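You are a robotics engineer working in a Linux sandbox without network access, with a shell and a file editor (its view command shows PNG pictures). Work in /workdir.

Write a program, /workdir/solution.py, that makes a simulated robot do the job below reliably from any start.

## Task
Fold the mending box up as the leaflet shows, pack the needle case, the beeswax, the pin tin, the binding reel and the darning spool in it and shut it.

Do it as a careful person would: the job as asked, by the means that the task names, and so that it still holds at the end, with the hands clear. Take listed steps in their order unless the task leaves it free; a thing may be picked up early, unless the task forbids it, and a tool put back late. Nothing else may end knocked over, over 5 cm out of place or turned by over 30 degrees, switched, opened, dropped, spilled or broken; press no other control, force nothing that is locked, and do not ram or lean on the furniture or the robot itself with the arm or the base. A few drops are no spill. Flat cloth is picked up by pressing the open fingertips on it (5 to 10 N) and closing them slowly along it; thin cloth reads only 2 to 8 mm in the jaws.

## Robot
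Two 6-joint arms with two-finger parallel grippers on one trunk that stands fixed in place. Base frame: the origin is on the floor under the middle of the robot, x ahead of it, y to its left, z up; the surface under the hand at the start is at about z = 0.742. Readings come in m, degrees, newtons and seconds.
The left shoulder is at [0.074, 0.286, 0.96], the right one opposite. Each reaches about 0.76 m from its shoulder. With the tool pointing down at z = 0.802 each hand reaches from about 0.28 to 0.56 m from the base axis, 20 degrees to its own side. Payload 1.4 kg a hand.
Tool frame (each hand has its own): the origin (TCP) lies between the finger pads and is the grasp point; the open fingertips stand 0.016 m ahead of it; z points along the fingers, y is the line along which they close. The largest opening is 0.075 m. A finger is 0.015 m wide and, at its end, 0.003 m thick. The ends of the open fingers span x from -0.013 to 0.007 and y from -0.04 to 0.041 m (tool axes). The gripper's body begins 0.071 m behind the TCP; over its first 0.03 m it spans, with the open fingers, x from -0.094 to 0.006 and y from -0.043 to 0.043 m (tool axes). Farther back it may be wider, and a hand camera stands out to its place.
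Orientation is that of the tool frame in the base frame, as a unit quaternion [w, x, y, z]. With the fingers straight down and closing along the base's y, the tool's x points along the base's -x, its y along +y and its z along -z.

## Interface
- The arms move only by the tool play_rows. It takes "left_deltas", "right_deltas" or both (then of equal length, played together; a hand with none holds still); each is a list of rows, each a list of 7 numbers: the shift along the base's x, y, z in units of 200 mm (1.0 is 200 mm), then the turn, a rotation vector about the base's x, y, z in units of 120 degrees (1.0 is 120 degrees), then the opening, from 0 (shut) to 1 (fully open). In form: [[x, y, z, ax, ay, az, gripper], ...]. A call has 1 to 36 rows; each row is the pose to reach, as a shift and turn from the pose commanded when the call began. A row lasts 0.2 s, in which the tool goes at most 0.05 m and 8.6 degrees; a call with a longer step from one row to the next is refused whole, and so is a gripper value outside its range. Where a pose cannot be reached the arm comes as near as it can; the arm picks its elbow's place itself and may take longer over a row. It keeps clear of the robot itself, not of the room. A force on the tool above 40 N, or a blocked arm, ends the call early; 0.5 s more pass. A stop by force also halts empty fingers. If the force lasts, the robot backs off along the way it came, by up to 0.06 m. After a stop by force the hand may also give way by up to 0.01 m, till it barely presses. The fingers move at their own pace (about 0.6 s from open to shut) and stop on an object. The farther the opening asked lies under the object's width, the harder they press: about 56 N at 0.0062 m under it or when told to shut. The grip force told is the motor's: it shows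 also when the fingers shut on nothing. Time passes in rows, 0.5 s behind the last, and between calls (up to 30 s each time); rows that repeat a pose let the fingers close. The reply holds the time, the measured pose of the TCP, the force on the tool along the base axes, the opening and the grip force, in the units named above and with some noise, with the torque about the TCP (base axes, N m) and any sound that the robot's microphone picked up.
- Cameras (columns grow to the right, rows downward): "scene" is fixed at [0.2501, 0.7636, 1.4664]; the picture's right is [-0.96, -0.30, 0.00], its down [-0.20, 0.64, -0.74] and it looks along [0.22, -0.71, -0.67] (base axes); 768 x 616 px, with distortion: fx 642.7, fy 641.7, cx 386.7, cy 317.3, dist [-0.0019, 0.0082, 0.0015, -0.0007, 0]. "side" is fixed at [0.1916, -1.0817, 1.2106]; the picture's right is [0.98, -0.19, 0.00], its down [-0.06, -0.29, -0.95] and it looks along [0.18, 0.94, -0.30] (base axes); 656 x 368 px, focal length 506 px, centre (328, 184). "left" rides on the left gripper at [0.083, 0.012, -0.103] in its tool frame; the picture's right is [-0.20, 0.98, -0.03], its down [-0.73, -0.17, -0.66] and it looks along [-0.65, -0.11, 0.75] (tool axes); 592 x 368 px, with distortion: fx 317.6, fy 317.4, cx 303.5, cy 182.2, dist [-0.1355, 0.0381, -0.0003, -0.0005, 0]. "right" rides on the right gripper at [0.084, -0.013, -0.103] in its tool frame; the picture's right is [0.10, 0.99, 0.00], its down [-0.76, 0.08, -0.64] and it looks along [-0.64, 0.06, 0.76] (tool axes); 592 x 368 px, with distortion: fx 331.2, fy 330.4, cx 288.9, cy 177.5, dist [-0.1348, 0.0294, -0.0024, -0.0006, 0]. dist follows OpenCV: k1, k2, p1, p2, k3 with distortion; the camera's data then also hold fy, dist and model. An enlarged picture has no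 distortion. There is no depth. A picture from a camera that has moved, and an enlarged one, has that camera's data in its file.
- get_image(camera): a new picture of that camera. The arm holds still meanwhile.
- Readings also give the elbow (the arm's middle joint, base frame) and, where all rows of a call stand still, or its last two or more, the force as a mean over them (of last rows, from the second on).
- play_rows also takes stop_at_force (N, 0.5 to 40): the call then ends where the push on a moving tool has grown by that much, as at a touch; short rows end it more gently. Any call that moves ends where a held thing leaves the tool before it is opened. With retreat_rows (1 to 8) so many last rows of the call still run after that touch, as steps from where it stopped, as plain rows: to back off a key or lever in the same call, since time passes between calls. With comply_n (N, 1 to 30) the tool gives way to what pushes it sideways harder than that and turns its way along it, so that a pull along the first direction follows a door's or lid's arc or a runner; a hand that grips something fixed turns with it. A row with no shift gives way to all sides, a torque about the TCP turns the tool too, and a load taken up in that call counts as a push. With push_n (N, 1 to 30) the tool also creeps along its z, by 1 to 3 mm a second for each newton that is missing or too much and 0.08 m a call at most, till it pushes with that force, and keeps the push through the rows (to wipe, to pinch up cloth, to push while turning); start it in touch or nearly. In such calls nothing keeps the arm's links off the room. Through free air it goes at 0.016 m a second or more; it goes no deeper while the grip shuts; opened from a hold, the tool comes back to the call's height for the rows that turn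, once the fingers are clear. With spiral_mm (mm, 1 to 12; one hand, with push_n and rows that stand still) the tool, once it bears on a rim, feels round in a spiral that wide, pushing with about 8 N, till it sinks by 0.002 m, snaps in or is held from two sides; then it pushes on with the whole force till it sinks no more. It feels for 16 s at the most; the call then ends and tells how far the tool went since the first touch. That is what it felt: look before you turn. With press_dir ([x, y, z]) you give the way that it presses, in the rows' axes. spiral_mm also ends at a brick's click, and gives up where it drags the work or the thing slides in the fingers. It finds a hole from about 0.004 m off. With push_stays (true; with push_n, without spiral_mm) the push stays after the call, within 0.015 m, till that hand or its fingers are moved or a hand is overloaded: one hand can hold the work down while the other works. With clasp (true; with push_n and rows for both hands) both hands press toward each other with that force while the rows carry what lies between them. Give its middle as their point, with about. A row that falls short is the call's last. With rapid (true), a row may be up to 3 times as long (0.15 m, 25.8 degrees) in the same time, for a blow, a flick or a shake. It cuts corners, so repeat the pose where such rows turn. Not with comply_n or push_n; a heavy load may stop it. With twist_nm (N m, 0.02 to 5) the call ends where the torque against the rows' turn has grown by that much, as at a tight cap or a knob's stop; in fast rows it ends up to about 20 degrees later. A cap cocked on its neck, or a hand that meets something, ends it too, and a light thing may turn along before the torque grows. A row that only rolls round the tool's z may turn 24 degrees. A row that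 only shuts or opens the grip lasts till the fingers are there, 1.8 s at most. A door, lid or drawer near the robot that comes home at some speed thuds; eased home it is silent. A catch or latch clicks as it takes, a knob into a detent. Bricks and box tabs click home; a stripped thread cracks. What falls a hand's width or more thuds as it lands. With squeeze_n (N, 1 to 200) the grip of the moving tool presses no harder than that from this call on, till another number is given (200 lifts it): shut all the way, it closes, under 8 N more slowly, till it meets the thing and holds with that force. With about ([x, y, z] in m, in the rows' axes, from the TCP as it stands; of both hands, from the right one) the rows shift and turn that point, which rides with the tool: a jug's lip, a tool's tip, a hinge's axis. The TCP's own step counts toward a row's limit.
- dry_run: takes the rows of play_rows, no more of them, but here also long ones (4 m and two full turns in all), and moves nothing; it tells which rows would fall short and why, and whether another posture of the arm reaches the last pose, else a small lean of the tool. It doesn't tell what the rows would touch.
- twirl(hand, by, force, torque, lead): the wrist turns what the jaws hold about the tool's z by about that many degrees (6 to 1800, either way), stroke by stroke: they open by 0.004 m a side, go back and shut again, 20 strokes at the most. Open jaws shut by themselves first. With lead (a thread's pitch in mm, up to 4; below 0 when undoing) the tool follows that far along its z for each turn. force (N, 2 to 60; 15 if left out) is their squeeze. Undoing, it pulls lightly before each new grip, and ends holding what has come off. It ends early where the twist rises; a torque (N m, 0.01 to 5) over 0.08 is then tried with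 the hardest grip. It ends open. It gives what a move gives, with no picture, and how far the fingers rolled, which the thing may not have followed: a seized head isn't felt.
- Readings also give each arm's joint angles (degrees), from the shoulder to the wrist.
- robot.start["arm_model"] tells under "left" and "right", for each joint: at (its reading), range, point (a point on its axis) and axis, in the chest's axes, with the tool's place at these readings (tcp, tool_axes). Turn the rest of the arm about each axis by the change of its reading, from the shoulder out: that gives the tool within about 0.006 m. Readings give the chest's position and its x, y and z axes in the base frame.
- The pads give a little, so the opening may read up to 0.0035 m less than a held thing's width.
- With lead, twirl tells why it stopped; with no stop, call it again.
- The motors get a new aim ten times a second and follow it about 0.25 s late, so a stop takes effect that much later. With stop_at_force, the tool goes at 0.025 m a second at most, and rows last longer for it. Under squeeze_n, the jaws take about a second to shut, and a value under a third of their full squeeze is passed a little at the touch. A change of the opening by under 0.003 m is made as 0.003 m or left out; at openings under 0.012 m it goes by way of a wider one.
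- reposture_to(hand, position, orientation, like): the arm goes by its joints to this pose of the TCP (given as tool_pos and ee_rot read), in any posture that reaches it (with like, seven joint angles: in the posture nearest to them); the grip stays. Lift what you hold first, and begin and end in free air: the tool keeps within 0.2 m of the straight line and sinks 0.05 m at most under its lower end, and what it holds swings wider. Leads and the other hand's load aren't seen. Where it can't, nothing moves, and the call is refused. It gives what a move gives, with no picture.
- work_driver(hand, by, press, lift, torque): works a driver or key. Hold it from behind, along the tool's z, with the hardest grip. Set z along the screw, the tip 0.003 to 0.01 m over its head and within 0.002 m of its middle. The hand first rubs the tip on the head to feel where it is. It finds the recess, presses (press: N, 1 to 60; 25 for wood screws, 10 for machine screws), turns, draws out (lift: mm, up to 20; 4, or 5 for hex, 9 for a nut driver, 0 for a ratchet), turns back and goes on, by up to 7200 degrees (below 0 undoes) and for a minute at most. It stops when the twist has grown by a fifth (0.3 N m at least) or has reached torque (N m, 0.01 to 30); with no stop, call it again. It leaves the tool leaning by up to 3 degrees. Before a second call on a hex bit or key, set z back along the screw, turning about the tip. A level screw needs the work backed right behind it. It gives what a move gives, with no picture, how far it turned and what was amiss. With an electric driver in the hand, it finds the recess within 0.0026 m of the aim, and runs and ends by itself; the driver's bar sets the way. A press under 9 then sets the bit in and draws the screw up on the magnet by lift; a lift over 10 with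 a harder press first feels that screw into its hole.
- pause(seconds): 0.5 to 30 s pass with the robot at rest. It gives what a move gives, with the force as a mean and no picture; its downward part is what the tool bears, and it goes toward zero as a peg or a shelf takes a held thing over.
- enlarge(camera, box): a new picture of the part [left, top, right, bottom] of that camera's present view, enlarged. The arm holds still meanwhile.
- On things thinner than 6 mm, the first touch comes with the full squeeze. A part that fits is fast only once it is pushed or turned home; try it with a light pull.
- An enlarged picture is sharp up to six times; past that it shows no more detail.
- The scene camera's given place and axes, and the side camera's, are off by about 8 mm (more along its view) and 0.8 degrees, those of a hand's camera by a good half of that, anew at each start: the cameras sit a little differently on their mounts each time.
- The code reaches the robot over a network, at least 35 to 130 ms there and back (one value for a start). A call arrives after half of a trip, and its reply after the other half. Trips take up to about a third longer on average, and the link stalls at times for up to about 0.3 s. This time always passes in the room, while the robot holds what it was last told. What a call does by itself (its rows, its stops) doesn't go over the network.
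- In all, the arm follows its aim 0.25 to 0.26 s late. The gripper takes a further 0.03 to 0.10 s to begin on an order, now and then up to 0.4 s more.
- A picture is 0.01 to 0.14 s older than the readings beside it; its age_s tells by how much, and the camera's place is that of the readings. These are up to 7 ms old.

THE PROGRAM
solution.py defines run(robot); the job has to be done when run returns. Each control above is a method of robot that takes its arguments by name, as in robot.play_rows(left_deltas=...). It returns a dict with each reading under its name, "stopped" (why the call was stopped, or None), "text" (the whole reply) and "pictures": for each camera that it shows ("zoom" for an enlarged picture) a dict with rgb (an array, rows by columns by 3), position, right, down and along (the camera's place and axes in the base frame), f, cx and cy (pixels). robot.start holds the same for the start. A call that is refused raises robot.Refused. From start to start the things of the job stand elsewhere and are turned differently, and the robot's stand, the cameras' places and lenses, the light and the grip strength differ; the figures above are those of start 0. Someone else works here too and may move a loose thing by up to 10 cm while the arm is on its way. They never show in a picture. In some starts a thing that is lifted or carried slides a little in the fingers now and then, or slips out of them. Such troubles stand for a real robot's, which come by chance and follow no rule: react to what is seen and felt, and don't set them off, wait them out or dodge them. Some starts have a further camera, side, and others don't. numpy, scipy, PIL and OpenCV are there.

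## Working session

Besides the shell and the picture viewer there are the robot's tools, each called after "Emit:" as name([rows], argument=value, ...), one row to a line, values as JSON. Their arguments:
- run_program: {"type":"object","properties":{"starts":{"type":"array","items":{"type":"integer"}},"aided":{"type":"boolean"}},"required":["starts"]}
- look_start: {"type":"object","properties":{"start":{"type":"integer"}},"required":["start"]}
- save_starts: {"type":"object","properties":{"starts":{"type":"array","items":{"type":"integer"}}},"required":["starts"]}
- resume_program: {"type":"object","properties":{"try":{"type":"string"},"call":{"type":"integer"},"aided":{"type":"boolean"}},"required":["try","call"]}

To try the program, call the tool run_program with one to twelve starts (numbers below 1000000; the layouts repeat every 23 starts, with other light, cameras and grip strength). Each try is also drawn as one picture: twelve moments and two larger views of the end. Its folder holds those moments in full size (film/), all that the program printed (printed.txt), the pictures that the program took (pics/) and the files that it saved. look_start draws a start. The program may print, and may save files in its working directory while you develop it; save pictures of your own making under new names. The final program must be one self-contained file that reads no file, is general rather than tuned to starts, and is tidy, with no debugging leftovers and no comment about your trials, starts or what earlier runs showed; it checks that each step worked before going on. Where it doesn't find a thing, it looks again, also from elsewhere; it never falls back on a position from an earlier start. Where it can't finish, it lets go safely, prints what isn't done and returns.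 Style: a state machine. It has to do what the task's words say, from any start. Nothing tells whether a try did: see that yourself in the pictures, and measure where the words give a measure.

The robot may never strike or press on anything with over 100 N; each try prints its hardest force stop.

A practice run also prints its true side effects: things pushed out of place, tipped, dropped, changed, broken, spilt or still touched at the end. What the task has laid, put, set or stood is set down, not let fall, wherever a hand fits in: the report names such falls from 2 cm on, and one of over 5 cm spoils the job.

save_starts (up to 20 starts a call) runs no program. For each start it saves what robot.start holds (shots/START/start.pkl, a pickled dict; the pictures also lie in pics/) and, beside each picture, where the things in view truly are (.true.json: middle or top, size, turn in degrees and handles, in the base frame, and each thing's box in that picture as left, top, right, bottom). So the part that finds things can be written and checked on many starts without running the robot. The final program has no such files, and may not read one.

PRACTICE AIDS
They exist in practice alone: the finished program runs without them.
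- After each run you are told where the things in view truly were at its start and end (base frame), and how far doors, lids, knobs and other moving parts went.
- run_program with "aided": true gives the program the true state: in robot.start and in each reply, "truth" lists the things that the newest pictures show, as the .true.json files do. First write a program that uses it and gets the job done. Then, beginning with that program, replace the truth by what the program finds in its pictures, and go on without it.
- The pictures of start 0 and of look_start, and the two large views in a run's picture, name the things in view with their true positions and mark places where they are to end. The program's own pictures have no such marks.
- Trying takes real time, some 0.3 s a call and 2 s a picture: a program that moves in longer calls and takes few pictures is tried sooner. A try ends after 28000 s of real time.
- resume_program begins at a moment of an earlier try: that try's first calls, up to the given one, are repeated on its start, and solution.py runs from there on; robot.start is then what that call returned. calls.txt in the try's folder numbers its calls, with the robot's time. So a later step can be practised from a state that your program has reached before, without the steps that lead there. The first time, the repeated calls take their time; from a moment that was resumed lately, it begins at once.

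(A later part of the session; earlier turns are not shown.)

```bash
cd /workdir && cat src/base.py src/carton.py src/vision.py src/track.py
```

```text
import itertools
import math
from collections import namedtuple

import numpy as np
import cv2
from scipy.optimize import least_squares
from scipy.spatial.distance import cdist
from scipy.spatial.transform import Rotation as Rot

DEG = math.pi / 180
MM = 0.001
UP = np.array([0.0, 0.0, 1.0])


def vec(*a):
    return np.array(a, float)


def unit(v):
    v = np.asarray(v, float)
    return v / np.linalg.norm(v)


def rot(v):
    """Rotation matrix of a rotation vector."""
    return cv2.Rodrigues(np.asarray(v, float))[0]


def rotvec(R):
    return Rot.from_matrix(R).as_rotvec()


def pose(R=None, p=(0, 0, 0)):
    T = np.eye(4)
    if R is not None:
        T[:3, :3] = R
    T[:3, 3] = p
    return T


def inv(T):
    return pose(T[:3, :3].T, -T[:3, :3].T @ T[:3, 3])


def apply(T, P):
    return np.asarray(P, float) @ T[:3, :3].T + T[:3, 3]


def turn_about(point, axis, angle):
    R = rot(np.asarray(axis, float) * angle)
    return pose(R, point - R @ point)


def blend(A, B, t):
    return pose(rot(rotvec(B[:3, :3] @ A[:3, :3].T) * t) @ A[:3, :3], A[:3, 3] + t * (B[:3, 3] - A[:3, 3]))


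def apart(A, B):
    """Distance and angle between two poses."""
    return np.linalg.norm(A[:3, 3] - B[:3, 3]), np.linalg.norm(rotvec(B[:3, :3] @ A[:3, :3].T))


def shifted(T, d):
    return pose(T[:3, :3], T[:3, 3] + np.asarray(d, float))


def aimed(z, x):
    """Tool orientation with the fingers along z and the camera side as near to x as can be."""
    z, x = unit(z), np.asarray(x, float)
    x = unit(x - z * (z @ x))
    return np.column_stack([x, np.cross(z, x), z])


def heading(T):
    return math.atan2(T[1, 0], T[0, 0])


def wrap(angle):
    return (angle + math.pi) % (2 * math.pi) - math.pi


class Stuck(Exception):
    """A step cannot be carried out as things stand."""


# ---------------------------------------------------------------------------------------------
# The carton: rigid panels on creases. Flat coordinates in mm: x to the right, y toward the lid.
# ---------------------------------------------------------------------------------------------

THICK = 3 * MM
HALF_W, HALF_D, WALL = 91.5, 76.55, 43.3
PANELS = {}


def add_panel(name, parent, hinge, away, outline, creases):
    """`creases` numbers the sides of the outline that are folds rather than cuts."""
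    PANELS[name] = dict(parent=parent, hinge=vec(*hinge, 0) * MM, axis=np.cross(vec(*away, 0), UP),
                        outline=np.array(outline, float) * MM, creases=creases)


def add_pair(name, parent, hinge, away, outline, creases):
    for side, m in (('L', vec(-1, 1)), ('R', vec(1, 1))):
        add_panel(name + side, parent if parent in PANELS else parent + side, hinge * m, away * m, outline * m, creases)


def mirrored(*half):
    return list(half) + [(-x, y) for x, y in reversed(half)]


add_panel('floor', None, (0, 0), (0, 1), mirrored((91.5, -76.55), (91.5, 76.55)), (0, 1, 2, 3))
add_pair('side', 'floor', (91.5, 0), (1, 0), [(91.5, -73.2), (134.9, -73.2), (134.9, 73.2), (91.5, 73.2)], (0, 2, 3))
add_pair('ear', 'side', (114, -73.2), (0, -1), [(94.8, -73.2), (94.8, -130), (123, -130), (133, -109.8), (133, -73.2)], (4,))
add_pair('rear', 'side', (114, 73.2), (0, 1), [(133, 73.2), (133, 103.5), (123, 124), (95, 124), (95, 73.2)], (4,))
add_panel('front', 'floor', (0, -76.55), (0, -1), mirrored((93.1, -119.8), (93.1, -76.55)), (1, 3))
add_panel('top', 'front', (0, -119.8), (0, -1), mirrored((89.3, -126.5), (89.3, -119.8)), (1, 3))
add_panel('inner', 'top', (0, -126.5), (0, -1),
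          mirrored((32.7, -168.4), (35.2, -171.4), (65.6, -171.4), (68.1, -168.4), (85.8, -168.4), (89.3, -126.5)), (5,))
add_panel('back', 'floor', (0, 76.55), (0, 1), mirrored((91.9, 76.55), (91.9, 119.7)), (1, 3))
add_panel('lid', 'back', (0, 119.7), (0, 1), mirrored((88.4, 119.7), (88.4, 263.2)), (0, 1, 2, 3))
add_pair('wing', 'lid', (87, 191), (1, 0), [(88.4, 126.3), (95.3, 128.3), (101.1, 132.3), (108.2, 140), (115.4, 150.9),
                                            (122.3, 164.9), (122.3, 243), (88.4, 256.2)], (7,))
add_panel('flap', 'lid', (0, 263.2), (0, 1), mirrored((82.8, 263.2), (70.6, 298.4)), (3,))
SLOT = np.array([(32.2, -72.9), (32.2, -68.4), (68.6, -68.4), (68.6, -72.9)]) * MM
NAMES = list(PANELS)


def cut_points(spacing=4 * MM):
    """Points along all cut edges, with their outward normals and their panel's number."""
    found = []
    loops = [(i, p['outline'], p['creases'], 1) for i, p in enumerate(PANELS.values())]
    for index, outline, creases, outward in loops + [(0, SLOT * (m, 1), (), -1) for m in (1, -1)]:
        sense = outward * np.sign(cv2.contourArea(outline.astype(np.float32), True))
        for k, (a, b) in enumerate(zip(outline, np.roll(outline, -1, 0))):
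            length = np.linalg.norm(b - a)
            if k not in creases and length > 6 * MM:
                t = (b - a) / length
                for s in np.linspace(2.5 * MM, length - 2.5 * MM, int(length / spacing)):
                    found.append([*(a + s * t), 0, sense * t[1], -sense * t[0], 0, index])
    found = np.array(found)
    return found[:, :3], found[:, 3:6], found[:, 6].astype(int)


CUT_AT, CUT_OUT, CUT_OF = cut_points()


def within(polygon, P):
    a, b = polygon, np.roll(polygon, -1, 0)
    x, y = P[:, :1], P[:, 1:2]
    spans = (a[:, 1] > y) != (b[:, 1] > y)
    return (spans & (x < a[:, 0] + (y - a[:, 1]) * (b[:, 0] - a[:, 0]) / (b[:, 1] - a[:, 1] + 1e-12))).sum(1) % 2 == 1


class Carton:
    """The pose of the floor's middle, and each crease's angle in degrees."""

    def __init__(self, T, angles=None):
        self.T = T
        self.angles = dict.fromkeys(NAMES[1:], 0.0)
        self.angles.update(angles or {})
        frames = {'floor': T}
        for name in NAMES[1:]:
            p = PANELS[name]
            frames[name] = frames[p['parent']] @ turn_about(p['hinge'], p['axis'], self.angles[name] * DEG)
        self.frame = frames
        self.stack = np.array(list(frames.values()))

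    def __getitem__(self, name):
        return self.angles[name]

    def bent(self, **angles):
        return Carton(self.T, {**self.angles, **angles})

    def placed(self, T):
        return Carton(T, self.angles)

    def at(self, x, y, z=0.0, panel='floor'):
        return apply(self.frame[panel], vec(x, y, z) * MM)

    def along(self, x, y, z=0.0, panel='floor'):
        return self.frame[panel][:3, :3] @ vec(x, y, z)

    def carry(self, index, flat):
        """Where flat points on the numbered panels are."""
        F = self.stack[index]
        return np.einsum('nij,nj->ni', F[:, :3, :3], flat) + F[:, :3, 3]

    def hides(self, eye, P, own):
        """Which points lie behind another panel than their own."""
        hidden = np.zeros(len(P), bool)
        for i, panel in enumerate(PANELS.values()):
            back = inv(self.stack[i])
            e, Q = apply(back, eye), apply(back, P)
            face = np.sign(e[2]) * THICK / 2
            k = np.where(((Q[:, 2] - face) * np.sign(e[2]) < -0.6 * MM) & (own != i))[0]
            if len(k):
                hit = Q[k] + (e - Q[k]) * ((face - Q[k, 2]) / (e[2] - Q[k, 2]))[:, None]
                hidden[k] |= within(panel['outline'], hit)
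        return hidden


class View:
    """A picture with its lens and the camera's pose (x right, y down, z along)."""

    def __init__(self, pic):
        self.rgb = np.asarray(pic['rgb'])
        self.h, self.w = self.rgb.shape[:2]
        axes = np.column_stack([pic['right'], pic['down'], pic['along']])
        self.T = pose(Rot.from_matrix(axes).as_matrix(), pic['position'])
        self.f = vec(pic['f'], pic.get('fy', pic['f']))
        self.c = vec(pic['cx'], pic['cy']) - 0.5
        self.dist = np.array(pic.get('dist', np.zeros(5)), float)

    def project(self, P, T=None):
        """Pixels of points; nan for those outside the lens's field."""
        T = self.T if T is None else T
        Q = (np.asarray(P, float) - T[:3, 3]) @ T[:3, :3]
        z = np.where(Q[..., 2] > 0.01, Q[..., 2], np.nan)
        x, y = Q[..., 0] / z, Q[..., 1] / z
        k1, k2, p1, p2, k3 = self.dist
        r = x * x + y * y
        g = np.where(r < 2.5, 1 + r * (k1 + r * (k2 + r * k3)), np.nan)
        u = x * g + 2 * p1 * x * y + p2 * (r + 2 * x * x)
        v = y * g + p1 * (r + 2 * y * y) + 2 * p2 * x * y
        return np.stack([u, v], -1) * self.f + self.c

    def rays(self, U):
        K = np.array([[self.f[0], 0, self.c[0]], [0, self.f[1], self.c[1]], [0, 0, 1]])
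        xy = cv2.undistortPoints(np.asarray(U, float).reshape(-1, 1, 2), K, self.dist).reshape(-1, 2)
        return np.c_[xy, np.ones(len(xy))] @ self.T[:3, :3].T

    def inside(self, U, margin=3):
        return (U[..., 0] > margin) & (U[..., 0] < self.w - 1 - margin) & (U[..., 1] > margin) & (U[..., 1] < self.h - 1 - margin)


def sample(image, U):
    """Bilinear values of an image at pixels of any shape; 0 outside."""
    flat = np.nan_to_num(U.reshape(-1, 2), nan=-9).astype(np.float32)
    n = len(flat)
    flat = np.vstack([flat, np.zeros((1024 - n % 1024, 2), np.float32)]).reshape(-1, 1024, 2)
    out = cv2.remap(image, flat, None, cv2.INTER_LINEAR)
    return out.reshape((-1,) + image.shape[2:])[:n].reshape(U.shape[:-1] + image.shape[2:])


class Shot(View):
    """A view made ready for finding the carton's edges. `slack` is the doubt in its pose (rad, m)."""

    def __init__(self, pic, T=None, balls=None, slack=(0.1 * DEG, 0.5 * MM)):
        super().__init__(pic)
        self.T = self.T if T is None else T
        self.balls, self.slack = balls, np.repeat(slack, 3)
        self.colour = cv2.GaussianBlur(self.rgb.astype(np.float32), (0, 0), 0.8)
        self.pale = self.colour @ np.float32([0, 0.3, 0.7])
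        bright = self.colour.max(2)
        dark = (bright < 0.36 * np.percentile(bright, 90)).astype(np.uint8)
        size = max(9, int(self.f[0] / 160) | 1)
        self.dark = cv2.dilate(cv2.erode(dark, np.ones((size + 6, size + 6))), np.ones((size + 18, size + 18)))

    def behind_robot(self, P, eye):
        if self.balls is None:
            return np.zeros(len(P), bool)
        centre, radius = self.balls[:, :3] - eye, self.balls[:, 3] + 3 * MM
        keep = np.linalg.norm(centre, axis=1) > radius + 0.02
        centre, radius = centre[keep], radius[keep]
        far = np.linalg.norm(P - eye, axis=1, keepdims=True)
        t = (P - eye) / far @ centre.T
        return (((centre ** 2).sum(1) - t ** 2 < radius ** 2) & (t > 0) & (t < far + radius)).any(1)

    def edges(self, box, T, panels):
        """The cut edges in sight: panel numbers, flat points, pixels, outward normals, and whether it must get darker outward."""
        eye = T[:3, 3]
        k = np.where(np.isin(CUT_OF, [NAMES.index(name) for name in panels]))[0]
        index, R = CUT_OF[k], box.stack[CUT_OF[k], :3, :3]
        toward = eye - box.carry(index, CUT_AT[k])
        toward /= np.linalg.norm(toward, axis=1, keepdims=True)
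        facing = (toward * R[:, :, 2]).sum(1)
        flat = CUT_AT[k] + np.sign(facing)[:, None] * UP * THICK / 2
        P, out = box.carry(index, flat), np.einsum('nij,nj->ni', R, CUT_OUT[k])
        U = self.project(P, T)
        t = self.project(P + np.cross(R[:, :, 2], out) * MM, T) - U
        length = np.linalg.norm(t, axis=1)
        n = t[:, ::-1] * (1, -1) / (length[:, None] + 1e-9)
        n *= np.sign((n * (self.project(P + out * MM, T) - U)).sum(1))[:, None]
        darker = ((toward * out).sum(1) > 0.25) | (P[:, 2] < box.T[2, 3] + 5 * MM)
        ok = self.inside(U, 6) & (sample(self.dark, U) == 0) & (length > 0.25 * MM * self.f[0] / np.linalg.norm(P - eye, axis=1))
        ok[ok] = ~box.hides(eye, P[ok], index[ok]) & ~self.behind_robot(P[ok], eye)
        return index[ok], flat[ok], U[ok], n[ok], darker[ok]

    def contrast(self, U, n, darker, offsets):
        """The step in colour across an edge, at each offset along its normal, and the brightness there."""
        steps = np.r_[offsets[0] - 0.5, offsets, offsets[-1] + 0.5]
        C = sample(self.colour, U[:, None] + n[:, None] * steps[None, :, None])
        D = C[:, :-2] - C[:, 2:]
        D = np.where(darker[:, None], D @ vec(0, 0.3, 0.7), np.abs(D).max(2))
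        D[(C[:, :-2].min(2) == 0) | (C[:, 2:].min(2) == 0)] = 0
        return D, C[:, 1:-1].mean(2) + 20

    def match(self, box, T, panels, radius):
        """For each edge point in sight the nearest strong edge of the picture."""
        index, flat, U, n, darker = self.edges(box, T, panels)
        s = np.arange(-radius, radius + 0.1, 0.5)
        D, level = self.contrast(U, n, darker, s)
        i, j = np.arange(len(U)), np.clip((np.sqrt(np.maximum(D, 0)) * (1 - 0.5 * (s / radius) ** 2)).argmax(1), 1, len(s) - 2)
        for _ in range(3):
            j = np.clip(j + np.stack([D[i, j - 1], D[i, j] + 1e-6, D[i, j + 1]]).argmax(0) - 1, 1, len(s) - 2)
        a, b, c = D[i, j - 1], D[i, j], D[i, j + 1]
        offset = s[j] + 0.5 * np.clip(0.5 * (a - c) / np.minimum(a - 2 * b + c, -1e-6), -1, 1)
        return dict(index=index, flat=flat, pixel=U + n * offset[:, None], normal=n, strong=b > 0.025 * level[i, j])

    def misses(self, box, T, found):
        return np.nan_to_num(((self.project(box.carry(found['index'], found['flat']), T) - found['pixel']) * found['normal']).sum(1), nan=9)

    def swing_onto(self, box, span):
        """The turn of the camera, within `span` degrees, that best lays the flat blank on the picture."""
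        b = cv2.GaussianBlur(np.log(self.pale + 12), (0, 0), 3)
        G = np.dstack([cv2.Sobel(b, -1, 1, 0), cv2.Sobel(b, -1, 0, 1)]) / 8
        G = (G / (np.linalg.norm(G, axis=2, keepdims=True) + 0.02) * (1 - self.dark[..., None])).astype(np.float32)
        index, flat, _, n, _ = self.edges(box, self.T, NAMES)
        P, n = box.carry(index, flat)[::2], n[::2]
        turns = np.mgrid[-span:span + 0.1:0.8, -span:span + 0.1:0.8, -span:span + 0.1:2].reshape(3, -1).T
        R = Rot.from_rotvec(turns * DEG).as_matrix()
        score = -(sample(G, self.project(apply(inv(self.T), P) @ R, np.eye(4))) * n).sum((1, 2))
        return self.T @ pose(R[score.argmax()])


def fit(box, shots, panels=NAMES, place=(0, 0, 0, 0, 0, 0), creases=None, radii=(8, 5, 3, 2)):
    """Fit the carton to its edges in the shots.

    `place` is the doubt in its pose (turns, then shifts, in its own axes) and `creases` that in each free angle.
    Returns the carton, the cameras' poses, and for each shot the edges that were looked for, marked 'good' where met.
    """
    creases = creases or {}
    spread = np.r_[place, list(creases.values()), np.concatenate([shot.slack for shot in shots])]
    own = 6 + len(creases)

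    def carton(x):
        x = x * spread
        return Carton(box.T @ pose(rot(x[:3]), x[3:6]), {**box.angles, **{c: box[c] + d for c, d in zip(creases, x[6:own])}})

    def cameras(x):
        return [shot.T @ pose(rot(c[:3]), c[3:]) for shot, c in zip(shots, (x * spread)[own:].reshape(-1, 6))]

    def misses(model, poses):
        return np.concatenate([shot.misses(model, T, f) for shot, T, f in zip(shots, poses, found)])

    x, free = np.zeros(len(spread)), np.where(spread > 0)[0]
    for radius in radii:
        model, poses = carton(x), cameras(x)
        found = [shot.match(model, T, panels, radius) for shot, T in zip(shots, poses)]
        strong = np.concatenate([f['strong'] for f in found])
        r = misses(model, poses)
        nudged = [(k, x + 1e-3 * np.eye(len(x))[k]) for k in free]
        J = np.array([(misses(carton(y), poses) if k < own else misses(model, cameras(y))) - r for k, y in nudged]).T / 1e-3
        step = np.zeros(len(free))
        for scale in (radius, radius / 2, radius / 4, radius / 4):
            w = strong / (1 + ((r + J @ step) / scale) ** 2) / max(1.0, radius / 3) ** 2
            step = -np.linalg.solve(J.T @ (J * w[:, None]) + np.eye(len(free)), J.T @ (w * r) + x[free])
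        x[free] += step
    model, poses = carton(x), cameras(x)
    for shot, T, f in zip(shots, poses, found):
        f['good'] = f['strong'] & (np.abs(shot.misses(model, T, f)) < 1.2)
    return model, poses, found


def share(found):
    """How many of the edge points were met, and what part of all they are."""
    good = np.concatenate([f['good'] for f in found])
    return good.sum(), good.sum() / max(len(good), 1)


def search_blank(shot, height, cell=3 * MM):
    """The flat blank's pose on a level plane, searched for over the whole table."""
    Y, X = np.meshgrid(np.arange(-0.6, 0.9, cell), np.arange(-0.1, 1.1, cell))
    U = shot.project(np.stack([X, Y, np.full_like(X, height)], -1))
    b = cv2.GaussianBlur(np.log(sample(shot.pale, U) + 12), (0, 0), 1.5)
    G = np.dstack([cv2.Sobel(b, -1, 0, 1), cv2.Sobel(b, -1, 1, 0)]) / 8
    G = G / (np.linalg.norm(G, axis=2, keepdims=True) + 0.015) * (shot.inside(U, 8) & (sample(shot.dark, U) == 0))[..., None]
    spectrum, best = np.fft.rfft2(G, axes=(0, 1)), (-np.inf, None)
    for yaw in np.arange(-180, 180, 2) * DEG:
        R, pattern = rot(UP * yaw), np.zeros(G.shape)
        ij = np.round(CUT_AT @ R.T / cell).astype(int)
        pattern[ij[:, 0], ij[:, 1]] = -(CUT_OUT @ R.T)[:, :2]
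        score = np.fft.irfft2((spectrum * np.conj(np.fft.rfft2(pattern, axes=(0, 1)))).sum(2), X.shape)
        k = np.unravel_index(score.argmax(), X.shape)
        if score[k] > best[0]:
            best = score[k], Carton(pose(R, (X[k], Y[k], height)))
    return best[1]
```

```bash
cd /workdir && cat src/arm.py src/bench.py
```

```text
# ---------------------------------------------------------------------------------------------
# The arms
# ---------------------------------------------------------------------------------------------

OPEN = 0.075
TIP = vec(0, 0, 0.016)
JOINTS = [0, 1, 3, 4, 5, 6]
LINKS, FINGERS, PADS = 16, 50, 36  # how many balls cover the arm's links, the fingers, and their front halves
FRICTION = vec(0.13, 0.22, 0.22, 0.15, 0.15, 0.18) * DEG
STIFFNESS = vec(80, 80, 80, 10, 10, 10)
# What calibration finds: joint zeros, mount tilt, mount shift, camera turn, camera shift, wrist give.
ERROR_USUAL = np.r_[np.zeros(6), 0, -1.2 * DEG, np.zeros(9), 0.4 * DEG]
ERROR_SPREAD = np.r_[vec(1.5, 1.5, 1.2, 2.5, 2.5, 3, 0.3, 0.4) * DEG, [0.015] * 3, [0.4 * DEG] * 3, [0.005] * 3, 0.15 * DEG]


def tip_at(R, tip):
    """Tool pose with the point between the fingertips at `tip`."""
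    return pose(R, np.asarray(tip, float) - R @ TIP)


def slanted(out, angle):
    """Direction at this angle from the vertical toward `out`."""
    return out * np.sin(angle)[..., None] + UP * np.cos(angle)[..., None]


def level_axes(yaw):
    c, s = np.cos(yaw), np.sin(yaw)
    return np.stack([c, s, 0 * c], -1), np.stack([-s, c, 0 * c], -1)


class Arm:
    """One arm: its joints, the errors of its readings, and what it was last told. Takes arrays of postures."""

    def __init__(self, side, start):
        model, chest = start['arm_model'][side], np.array(start['chest position'])
        at, p = np.array(model['at'])[JOINTS] * DEG, np.array(model['point'])[JOINTS] + chest
        self.side, self.mirror = side, -np.sign(model['axis'][0][2])
        self.low, self.high = (np.array(model['range'])[JOINTS] + (1.5, -1.5)).T * DEG
        self.low[[2, 4]], self.high[4] = (27 * DEG, 12 * DEG), 168 * DEG
        self.base, out = vec(*p[0, :2], p[1, 2]), level_axes(-self.mirror * at[0])[0]
        self.lengths = np.linalg.norm([p[1] - self.base, p[2] - p[1], p[3] - p[2], np.cross(p[4] - p[3], model['axis'][JOINTS[4]])], axis=1)
        self.crank = at[1] + at[2] - math.atan2((p[3] - p[2]) @ out, (p[3] - p[2])[2])
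        self.hand = np.zeros(3)
        self.hand = apply(inv(self.chain(at)[0]), model['tcp'] + chest)
        self.errors = ERROR_USUAL.copy()
        self.read(start)
        self.mount = inv(self.reading) @ View(start['pictures'][side]).T
        self.shape = self.hand_shape()
        self.gap = min(self.width, OPEN)
        self.restart()

    def read(self, reply):
        if self.side + '_tool_pos' in reply:
            w, x, y, z = reply[self.side + '_ee_rot']
            self.reading = pose(Rot.from_quat([x, y, z, w]).as_matrix(), reply[self.side + '_tool_pos'])
            self.q = self.inverse(self.reading)
            self.force = np.array(reply.get(self.side + '_mean force', reply[self.side + '_contact_force']))
            self.width = reply[self.side + '_grip_width']

    def restart(self):
        """Take the present reading as what was last commanded."""
        self.command, self.goal = self.reading.copy(), self.q.copy()
        self.slip, self.bias, self.push = np.zeros(6), np.zeros(3), np.zeros(3)

    def chain(self, q):
        """Tool pose, and a point and the axis of each joint, of the ideal arm."""
        q, m = np.moveaxis(q, -1, 0), self.mirror
        out, across = level_axes(-m * q[0])
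        pitch = q[1] + q[2] + q[3]
        ahead, over = slanted(out, pitch), slanted(out, pitch - math.pi / 2)
        links = [0 * out, out, slanted(out, q[1]), slanted(out, q[1] + q[2] - self.crank), ahead, 0 * out]
        points = self.base + np.cumsum(np.stack(links, -2) * np.r_[0, self.lengths, 0][:, None], -2)
        z = ahead * np.sin(q[4])[..., None] - m * across * np.cos(q[4])[..., None]
        x = m * np.cross(z, over) * np.sin(q[5])[..., None] - over * np.cos(q[5])[..., None]
        T = np.zeros(z.shape[:-1] + (4, 4)) + np.eye(4)
        T[..., :3, :3] = np.stack([x, np.cross(z, x), z], -1)
        T[..., :3, 3] = points[..., 5, :] + T[..., :3, :3] @ self.hand
        return T, points, np.stack([0 * out - m * UP, across, across, across, m * over, -m * z], -2)

    def inverse(self, T):
        """The ideal arm's joints for a tool pose; the elbow comes out straight where it is too far."""
        x, z, m = T[..., :3, 0], T[..., :3, 2], self.mirror
        wrist = T[..., :3, 3] - T[..., :3, :3] @ self.hand - self.base
        yaw = np.arctan2(wrist[..., 1], wrist[..., 0])
        out, across = level_axes(yaw)
        pitch = np.arctan2((z * out).sum(-1), z[..., 2]) % (2 * math.pi)
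        over = slanted(out, pitch - math.pi / 2)
        shoulder, upper, fore, last = self.lengths
        r, h = (wrist * out).sum(-1) - shoulder - last * np.sin(pitch), wrist[..., 2] - last * np.cos(pitch)
        elbow = np.arccos(np.clip((r * r + h * h - upper ** 2 - fore ** 2) / (2 * upper * fore), -1, 1))
        rise = np.arctan2(r, h) - np.arctan2(fore * np.sin(elbow), upper + fore * np.cos(elbow))
        return np.stack([-m * yaw, rise, elbow + self.crank, pitch - rise - elbow - self.crank, np.arccos(np.clip(-m * (z * across).sum(-1), -1, 1)),
                         np.arctan2(m * (x * np.cross(z, over)).sum(-1), -(x * over).sum(-1))], -1)

    def faults(self, q, errors=None):
        """By how much the real joints differ from their readings, and the real mount from the ideal one."""
        e = self.errors if errors is None else errors
        pitch, load = q[..., 1:4].sum(-1), np.zeros(q.shape)
        load[..., 3], load[..., 4] = 1.3 * np.sin(pitch), -0.55 * np.cos(q[..., 4]) * np.cos(pitch)
        return e[:6] + e[17] * load + 0.08 * DEG * np.tanh(load / 0.05), shifted(turn_about(self.base - 0.04 * UP, vec(e[6], e[7], 0), 1), e[8:11])

    def true_chain(self, q, errors=None):
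        """The chain of the real arm, at joint readings q."""
        off, M = self.faults(q, errors)
        T, points, axes = self.chain(q + off)
        return M @ T, apply(M, points), axes @ M[:3, :3].T

    def reach(self, T):
        """The joint readings at which the real tool has this pose."""
        q = self.inverse(inv(self.faults(self.q)[1]) @ T)
        return q - self.faults(q - self.faults(q)[0])[0]

    def spare(self, q):
        """How far the joints are from their limits."""
        return np.minimum(q - self.low, self.high - q).min(-1)

    def camera(self, q, errors=None):
        e = self.errors if errors is None else errors
        return self.true_chain(q, e)[0] @ self.mount @ pose(rot(e[11:14]), e[14:17])

    @property
    def T(self):
        return self.true_chain(self.q)[0]

    @property
    def aim(self):
        return self.true_chain(self.goal)[0]

    @property
    def tip(self):
        return apply(self.T, TIP)

    def lean(self, q, push):
        """How far each joint must be sent beyond q for the fingertips to push with this force."""
        T, points, axes = self.chain(q)
        tip = T[..., :3, :3] @ TIP + T[..., :3, 3]
        return (np.cross(axes, tip[..., None, :] - points) * push[..., None, :]).sum(-1) / STIFFNESS

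    def hand_shape(self):
        """Balls that cover the shut hand: x, y, z and radius in the tool frame, and which way each goes as it opens."""
        balls = []
        for back, radius, across in ((2, 2, (4, 0, -5)), (8, 2.5, (4, -3, -10)), (16, 3, (3, -6, -15)), (25, 4, (2, -9, -20)),
                                     (36, 6, (0, -13, -26)), (49, 9, (-3, -18, -33)), (63, 12, (-6, -25, -44)),
                                     (79, 14, (-8, -32, -56, -80))):
            balls += [(x, m * radius, 16 - back, radius, m) for x in across for m in (1, -1)]
        balls += [(x, y, -82, 13, 0) for x in (-6, -31, -57, -82) for y in (-31, 0, 31)]
        balls += [(-44, 0, z, 31, 0) for z in (-112, -140, -168)] + [(-80, 0, -103, 14, 0)]
        lens = self.mount[:3, 3] / MM - 12 * self.mount[:3, 2]
        balls += [(*(lens + t * (vec(-16, 0, -122) - lens)), 18 if t == 0 else 8, 0) for t in np.arange(0, 1, 0.17)]
        return np.array(balls) * (MM, MM, MM, MM, 0.5)

    def hand_balls(self, T, gap):
        local = self.shape[:, :3] + np.multiply.outer(gap, self.shape[:, 4:] * (0, 1, 0))
        P = local @ np.swapaxes(T[..., :3, :3], -1, -2) + T[..., None, :3, 3]
        return np.concatenate([P, 0 * P[..., :1] + self.shape[:, 3:4]], -1)

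    def link_balls(self, q):
        _, p, axes = self.true_chain(q)
        p, axes = np.moveaxis(p, -2, 0), np.moveaxis(axes, -2, 0)
        bulge = 0.05 * np.cross(p[3] - p[2], axes[2]) / self.lengths[2]
        links = [(p[j] + t * (p[j + 1] - p[j]), 0.048) for j in (1, 2) for t in np.linspace(0, 1, 6)]
        links += [(p[2] + t * (p[3] - p[2]) + (1 - t) * bulge, 0.04) for t in (0.25, 0.5)]
        links += [(p[4] + 0.06 * self.mirror * axes[4], 0.038), ((p[3] + p[4]) / 2 + 0.02 * self.mirror * axes[4], 0.04)]
        return np.stack([np.concatenate([P, 0 * P[..., :1] + radius], -1) for P, radius in links], -2)

    def balls(self, q, gap):
        """Balls that cover the whole arm in the base frame, the upper arm's first."""
        return np.concatenate([self.link_balls(q), self.hand_balls(self.true_chain(q)[0], gap)], -2)


class Rig:
    """Moves one or both arms along paths of joint readings."""

    def __init__(self, robot):
        self.robot = robot
        self.left, self.right = self.arms = [Arm(side, robot.start) for side in ('left', 'right')]
        self.heard = ''

    def other(self, arm):
        return self.right if arm is self.left else self.left

    def take(self, reply):
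        for arm in self.arms:
            arm.read(reply)
        self.heard += ' '.join(line for line in reply['text'].splitlines() if 'sound' in line or 'heard' in line)
        return reply

    def play(self, tracks, speed=0.15, spin=35, **options):
        """tracks: for each arm equally many (joint readings, opening, push); speed in m/s, spin in degrees/s."""
        keys = {arm: np.array([np.r_[key] for key in [(arm.goal, arm.gap, arm.push)] + track]) for arm, track in tracks.items()}
        spans = []
        for arm, K in keys.items():
            P = [arm.chain(k[:6])[0] for k in K]
            halfway = [arm.chain(k[:6])[0] for k in (K[1:] + K[:-1]) / 2]
            steps = 2.1 * np.array([np.maximum(apart(a, m), apart(m, b)) for a, m, b in zip(P, halfway, P[1:])])
            change = np.abs(np.diff(K, axis=0))
            spans += [steps[:, 0] / speed, steps[:, 1] / DEG / spin, change[:, :6].max(1) / DEG / 45,
                      change[:, 6] / min(0.1, 2 * speed), change[:, 7:].max(1) / 12]
        clock = np.r_[0, np.cumsum(np.max(spans, 0) + 1e-6)]
        times = np.linspace(0, clock[-1], int(clock[-1] / 0.2) + 2)[1:]
        for part in np.array_split(times, (len(times) + 35) // 36):
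            rows = {arm.side + '_deltas': self.rows(arm, np.array([np.interp(part, clock, k) for k in K.T]).T) for arm, K in keys.items()}
            reply = self.take(self.robot.play_rows(**rows, **options))
            for arm in keys: REC.append((arm.side, arm.q, arm.inverse(arm.command), arm.force, reply[arm.side + '_ft_torque']))  #D
            if reply['stopped'] or 'out of reach' in reply['text']:
                for arm in keys:
                    arm.restart()
                raise Stuck('the move was cut short: %s' % (reply['stopped'] or 'out of reach'))

    @staticmethod
    def rows(arm, steps):
        """Rows for play_rows, leading each joint by the angle that friction and the push hold it back."""
        rows, first = [], arm.command
        for step in steps:
            arm.slip = np.clip(arm.slip + (step[:6] - arm.goal) / (0.2 * DEG), -1, 1)
            arm.goal, arm.gap, arm.push = step[:6], step[6], step[7:]
            T = shifted(arm.chain(arm.goal + arm.slip * FRICTION + arm.lean(arm.goal, arm.push))[0], arm.bias)
            far, turn = apart(arm.command, T)
            arm.command = T = blend(arm.command, T, 1 / max(1, far / 0.049, turn / DEG / 8.5))
            row = np.r_[(T[:3, 3] - first[:3, 3]) / 0.2, rotvec(T[:3, :3] @ first[:3, :3].T) / DEG / 120, np.clip(arm.gap / OPEN, 0, 1)]
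            rows.append(row.tolist())
        return rows

    def trace(self, paths):
        """Joint tracks for straight moves through (tool pose, opening, push) stations."""
        paths = {arm: [(arm.aim, arm.gap, arm.push)] + list(path) for arm, path in paths.items()}
        tracks = {arm: [(arm.goal,)] for arm in paths}
        for i in range(1, len(next(iter(paths.values())))):
            far, turn = np.max([apart(path[i - 1][0], path[i][0]) for path in paths.values()], 0)
            count = int(max(far / 0.012, turn / DEG / 5)) + 1
            for arm, path in paths.items():
                (A, a, f), (B, b, g) = path[i - 1], path[i]
                for t in np.arange(1, count + 1) / count:
                    q = arm.reach(blend(A, B, t))
                    if arm.spare(q) < 0:
                        raise Stuck('the %s hand cannot reach' % arm.side)
                    tracks[arm].append((q, a + t * (b - a), f + t * (g - f)))
        return {arm: track[1:] for arm, track in tracks.items()}

    def follow(self, paths, speed=0.1, **options):
        self.play(self.trace(paths), speed, **options)

    def move(self, arm, *poses, gap=None, push=np.zeros(3), speed=0.1, **options):
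        self.follow({arm: [(T, arm.gap if gap is None else gap, push) for T in poses or [arm.aim]]}, speed, **options)

    def settle(self, *arms, within=0.7 * MM):
        """In free air: nudge the hands until they stand where they were sent."""
        for gain in (0.8, 0.7, 0.6, 0.6):
            off = {arm: apply(arm.aim, TIP) - arm.tip for arm in arms}
            off = {arm: d for arm, d in off.items() if np.linalg.norm(d) > within}
            if not off:
                return
            for arm, d in off.items():
                arm.bias = np.clip(arm.bias + gain * d, -0.015, 0.015)
            self.play({arm: [(arm.goal, arm.gap, arm.push)] for arm in off})


# ---------------------------------------------------------------------------------------------
# The bench: what is known about the surroundings, safe travel through them, and the cameras
# ---------------------------------------------------------------------------------------------

PARKED = vec(-35, -5, 105, 70, 90, 0) * DEG


def box_distance(P, low, high):
    return np.linalg.norm(np.maximum(np.maximum(np.subtract(low, P), P - high), 0), axis=-1)


def ball_gap(A, B):
    """The least room between each set of balls in A and the one set B."""
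    return ((cdist(A.reshape(-1, 4)[:, :3], B[:, :3]) - B[:, 3]).min(1).reshape(A.shape[:-1]) - A[..., 3]).min(-1)


def panel_gaps(frames, balls):
    """The room between each ball and each panel, as [..., ball, panel]."""
    gaps = []
    for i, panel in enumerate(PANELS.values()):
        F = frames[..., i, :3, :]
        local = (balls[..., :3] - F[..., None, :, 3]) @ F[..., :3]
        gaps.append(box_distance(local, [*panel['outline'].min(0), -THICK / 2], [*panel['outline'].max(0), THICK / 2]) - balls[..., 3])
    return np.stack(gaps, -1)


class Bench(Rig):
    def __init__(self, robot):
        super().__init__(robot)
        self.random = np.random.default_rng(1)
        self.scene = View(robot.start['pictures']['scene'])
        self.lenses = {arm.side: robot.start['pictures'][arm.side] for arm in self.arms}
        self.table = 0.742
        self.box = None
        self.things = np.array([[9, 9, 9, 0.0]])

    def room(self, arm, B):
        """The least room between an arm's balls and the robot's trunk, its own shoulder and the things that stand about."""
        shelf = box_distance(B[..., :3], (-0.3, -0.45, 0), (0.135, 0.45, 0.905))
        trunk = np.minimum(shelf, np.hypot(B[..., 0] + 0.02, B[..., 1]) - 0.06) - B[..., 3]
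        hand, shoulder = B[..., LINKS:, :], B[..., :4, :] + vec(0, 0, -0.04, 0.012) * np.eye(4)[:, :1]
        own = np.linalg.norm(hand[..., None, :3] - shoulder[..., None, :, :3], axis=-1) - hand[..., 3:] - shoulder[..., None, :, 3]
        return np.min([trunk[..., 3:].min(-1), own.min((-1, -2)), ball_gap(B, self.things) + 0.012], 0)

    def travel(self, arm, q, gap=None, margin=0.025):
        """Take an arm to joint readings q, round everything in its way."""
        gap = arm.gap if gap is None else gap
        other = self.other(arm)
        others = np.vstack([other.balls(p, other.gap) for p in (other.q, other.goal + other.lean(other.goal, other.push))])

        def room(P):
            B = arm.balls(P, gap)
            B = np.concatenate([B, arm.balls(P, arm.gap)[:, LINKS:LINKS + FINGERS]], 1)
            return np.stack([self.room(arm, B), ball_gap(B, others), (B[..., 2] - B[..., 3]).min(-1) - self.table,
                             panel_gaps(self.box.stack, B).min((1, 2)) if self.box else np.ones(len(P))], 1)

        ends = np.array([arm.goal, q])
        least = np.minimum(room(ends) - 2 * MM, margin)

        def passable(a, b):
            P = np.linspace(a, b, int(np.abs(b - a) @ vec(0.55, 0.55, 0.4, 0.22, 0.2, 0.13) / 0.015) + 2)
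            needed = np.minimum(margin, least + 0.06 * np.abs(P[:, None] - ends).max(2, keepdims=True)).min(1)
            return all((room(P[k]) >= needed[k]).all() for k in (slice(1, None, 8), slice(None)))

        def raised(p, height):
            return np.clip(arm.reach(shifted(arm.true_chain(p)[0], UP * height)), arm.low, arm.high)

        def routes():
            yield [q]
            for height in (0.04, 0.09, 0.15):
                yield [raised(arm.goal, height), raised(q, height), q]
            for tries in range(400):
                ups = [raised(p, self.random.uniform(0, 0.12)) for p in (arm.goal, q)]
                via = np.mean(ups, 0) + self.random.uniform() * (PARKED - np.mean(ups, 0)) * (0, 1, 1, 0, 0, 0)
                via = np.clip(via + self.random.normal(size=6) * (5 + tries / 10) * DEG, arm.low, arm.high)
                yield [[via, q], [ups[0], via, ups[1], q], [via, ups[1], q], [ups[0], via, q]][tries % 4]

        for route in routes():
            if all(passable(a, b) for a, b in zip([arm.goal] + route, route)):
                return self.play({arm: [(p, gap, np.zeros(3)) for p in route]}, 0.22, 40)
        raise Stuck('no free way for the %s arm' % arm.side)

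    def park(self, *arms):
        for arm in arms:
            if np.abs(arm.goal - PARKED).max() > DEG:
                self.travel(arm, PARKED)

    def all_balls(self):
        return np.vstack([arm.balls(arm.q, arm.width) for arm in self.arms])

    def hand_shot(self, arm):
        pic = self.robot.get_image(camera=arm.side)['pictures'][arm.side]
        return Shot(pic, arm.camera(arm.q), self.all_balls(), (0.15 * DEG, 0.5 * MM))

    def scene_shot(self, points=None):
        """The scene camera's picture, enlarged round the points if there are any."""
        if points is None:
            pic = self.robot.get_image(camera='scene')['pictures']['scene']
        else:
            U, size = self.scene.project(points), vec(self.scene.w, self.scene.h)
            half = size * np.clip(((np.ptp(U, axis=0) + 30) / size).max(), 0.2, 1) / 2
            middle = np.clip((U.max(0) + U.min(0)) / 2, half, size - half)
            pic = self.robot.enlarge(camera='scene', box=[int(v) for v in (*(middle - half), *(middle + half))])['pictures']['zoom']
        return Shot(pic, self.scene.T, self.all_balls(), (0.02 * DEG, 0.3 * MM))

    def find_blank(self):
        """Find the flat blank with the scene camera, and with it the table's height and that camera's true pose."""
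        for _ in range(2):
            shot = self.scene_shot()
            shot.slack = np.repeat((0.8 * DEG, 8 * MM), 3)
            box, (T,), found = fit(search_blank(shot, self.table), [shot], place=(0, 0, 0.1, 0.03, 0.03, 0.008), radii=(8, 6, 4, 3, 2))
            count, part = share(found)
            if count > 120 and part > 0.7:
                self.scene.T = T
                shot = self.scene_shot(box.carry(CUT_OF, CUT_AT))
                shot.slack = np.repeat((0.8 * DEG, 20 * MM), 3)
                self.scene.T = fit(box, [shot])[1][0]
                self.box, self.table = box, box.T[2, 3] - THICK / 2
                return
            for arm in self.arms:
                self.travel(arm, vec(-5, -35, 120, 70, 90, 0) * DEG)
        raise Stuck('the flat box is nowhere to be seen')

    def refind_blank(self):
        """Follow the flat blank with the scene camera; returns how far it has moved."""
        before = self.box
        shot = self.scene_shot(before.carry(CUT_OF, CUT_AT))
        box, _, found = fit(before, [shot], place=(0, 0, 0.1, 0.03, 0.03, 0), radii=(14, 8, 5, 3, 2))
        if share(found)[1] < 0.8:
            shot = self.scene_shot()
            box, _, found = fit(search_blank(shot, before.T[2, 3]), [shot], place=(0, 0, 0.1, 0.03, 0.03, 0))
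        if share(found)[0] < 60 or share(found)[1] < 0.65:
            return None
        self.box = box
        return np.linalg.norm(box.carry(CUT_OF, CUT_AT) - before.carry(CUT_OF, CUT_AT), axis=1).max()

    def telling_postures(self, arm, count):
        """Postures whose pictures of the blank together tell most about the arm's errors."""
        lens, nudges, offers = Shot(self.lenses[arm.side]), np.diag(ERROR_SPREAD) * 0.01, []
        lens.dark[:] = 0
        back = inv(self.box.T)
        tries = self.random.uniform(vec(-35, 0, 40, -15, 50, -110), vec(85, 80, 140, 82, 130, 110), (60000, 6)) * DEG
        others = self.other(arm).balls(self.other(arm).goal, OPEN)
        for q, T in zip(tries, arm.chain(tries)[0]):
            x, y, z = apply(back, T[:3, 3])
            short = np.linalg.norm((T[:3, 3] - arm.base)[:2]) - np.linalg.norm((self.box.T[:3, 3] - arm.base)[:2])
            if not 0.075 < z < 0.2 or T[2, 2] > -0.6 or math.hypot(x, y) > 0.27 or short > 0.09:
                continue
            lens.balls = arm.balls(q, OPEN)
            index, flat, U, n, _ = lens.edges(self.box, arm.camera(q), NAMES)
            if len(U) < 130 or min(self.room(arm, lens.balls), ball_gap(lens.balls, others)) < 0.03:
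                continue
            P, tip = self.box.carry(index, flat), apply(arm.true_chain(q)[0], TIP)
            J = np.nan_to_num([((lens.project(P, arm.camera(q, arm.errors + d)) - U) * n).sum(1) * 100 for d in nudges])
            K = np.array([apply(arm.true_chain(q, arm.errors + d)[0], TIP) - tip for d in nudges])
            offers.append((q, J @ J.T / 30, K @ K.T))
            if len(offers) == 120:
                break
        if len(offers) < count:
            raise Stuck('the %s camera gets no good view of the box' % arm.side)
        known, weight, chosen = np.eye(len(nudges)), sum(o[2] for o in offers), []
        for _ in range(count):
            q, gain, _ = offers.pop(int(np.argmin([np.trace(np.linalg.solve(known + o[1], weight)) for o in offers])))
            known = known + gain
            chosen.append(q)
        return sorted(chosen, key=lambda q: q[5])

    def sight(self, arm, q):
        """Go to a posture and find the blank's edges in the hand camera's picture."""
        self.travel(arm, q, OPEN)
        shot = self.hand_shot(arm)
        shot.slack = np.repeat((3 * DEG, 15 * MM), 3)
        shot.T = shot.swing_onto(self.box, 8)
        _, _, (found,) = fit(self.box, [shot], radii=(12, 8, 5, 3, 2))
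        count, part = share([found])
        if count > 60 and part > 0.75:
            return arm.q.copy(), shot, self.box, {key: value[found['good']][::2] for key, value in found.items()}

    def calibrate(self, arm):
        """Find the errors of an arm's readings and of its camera's mount, with the blank as the target."""
        def misses(x, sightings):
            return [shot.misses(box, arm.camera(q, ERROR_USUAL + x * ERROR_SPREAD), found) for q, shot, box, found in sightings]

        def solve(sightings):
            x = least_squares(lambda x: np.r_[np.concatenate(misses(x, sightings)) / 3, x], np.zeros(len(ERROR_USUAL))).x
            return x, np.array([np.sqrt((r ** 2).mean()) for r in misses(x, sightings)])

        sightings = []
        for count in (11, 8, 8):
            for q in self.telling_postures(arm, count):
                seen = self.sight(arm, q)
                if seen is None or solve(sightings + [seen])[1].max() > 1.5:
                    self.refind_blank()
                    seen = self.sight(arm, q)
                if seen:
                    x, rms = solve(sightings + [seen])
                    if rms.max() < 2:
                        sightings.append(seen)
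                        arm.errors = ERROR_USUAL + x * ERROR_SPREAD
            self.park(arm)
            if (self.refind_blank() or 0) > 2 * MM:
                sightings, arm.errors = [], ERROR_USUAL.copy()
            if len(sightings) >= 9:
                log('cal', arm.side, len(sightings), rms, arm.errors[:8] / DEG, arm.errors[8:11] / MM, arm.errors[11:14] / DEG, arm.errors[14:17] / MM)  #D
                self.sightings = getattr(self, 'sightings', {}); self.sightings[arm.side] = sightings  #D
                return
        raise Stuck('the %s arm could not be calibrated' % arm.side)
```

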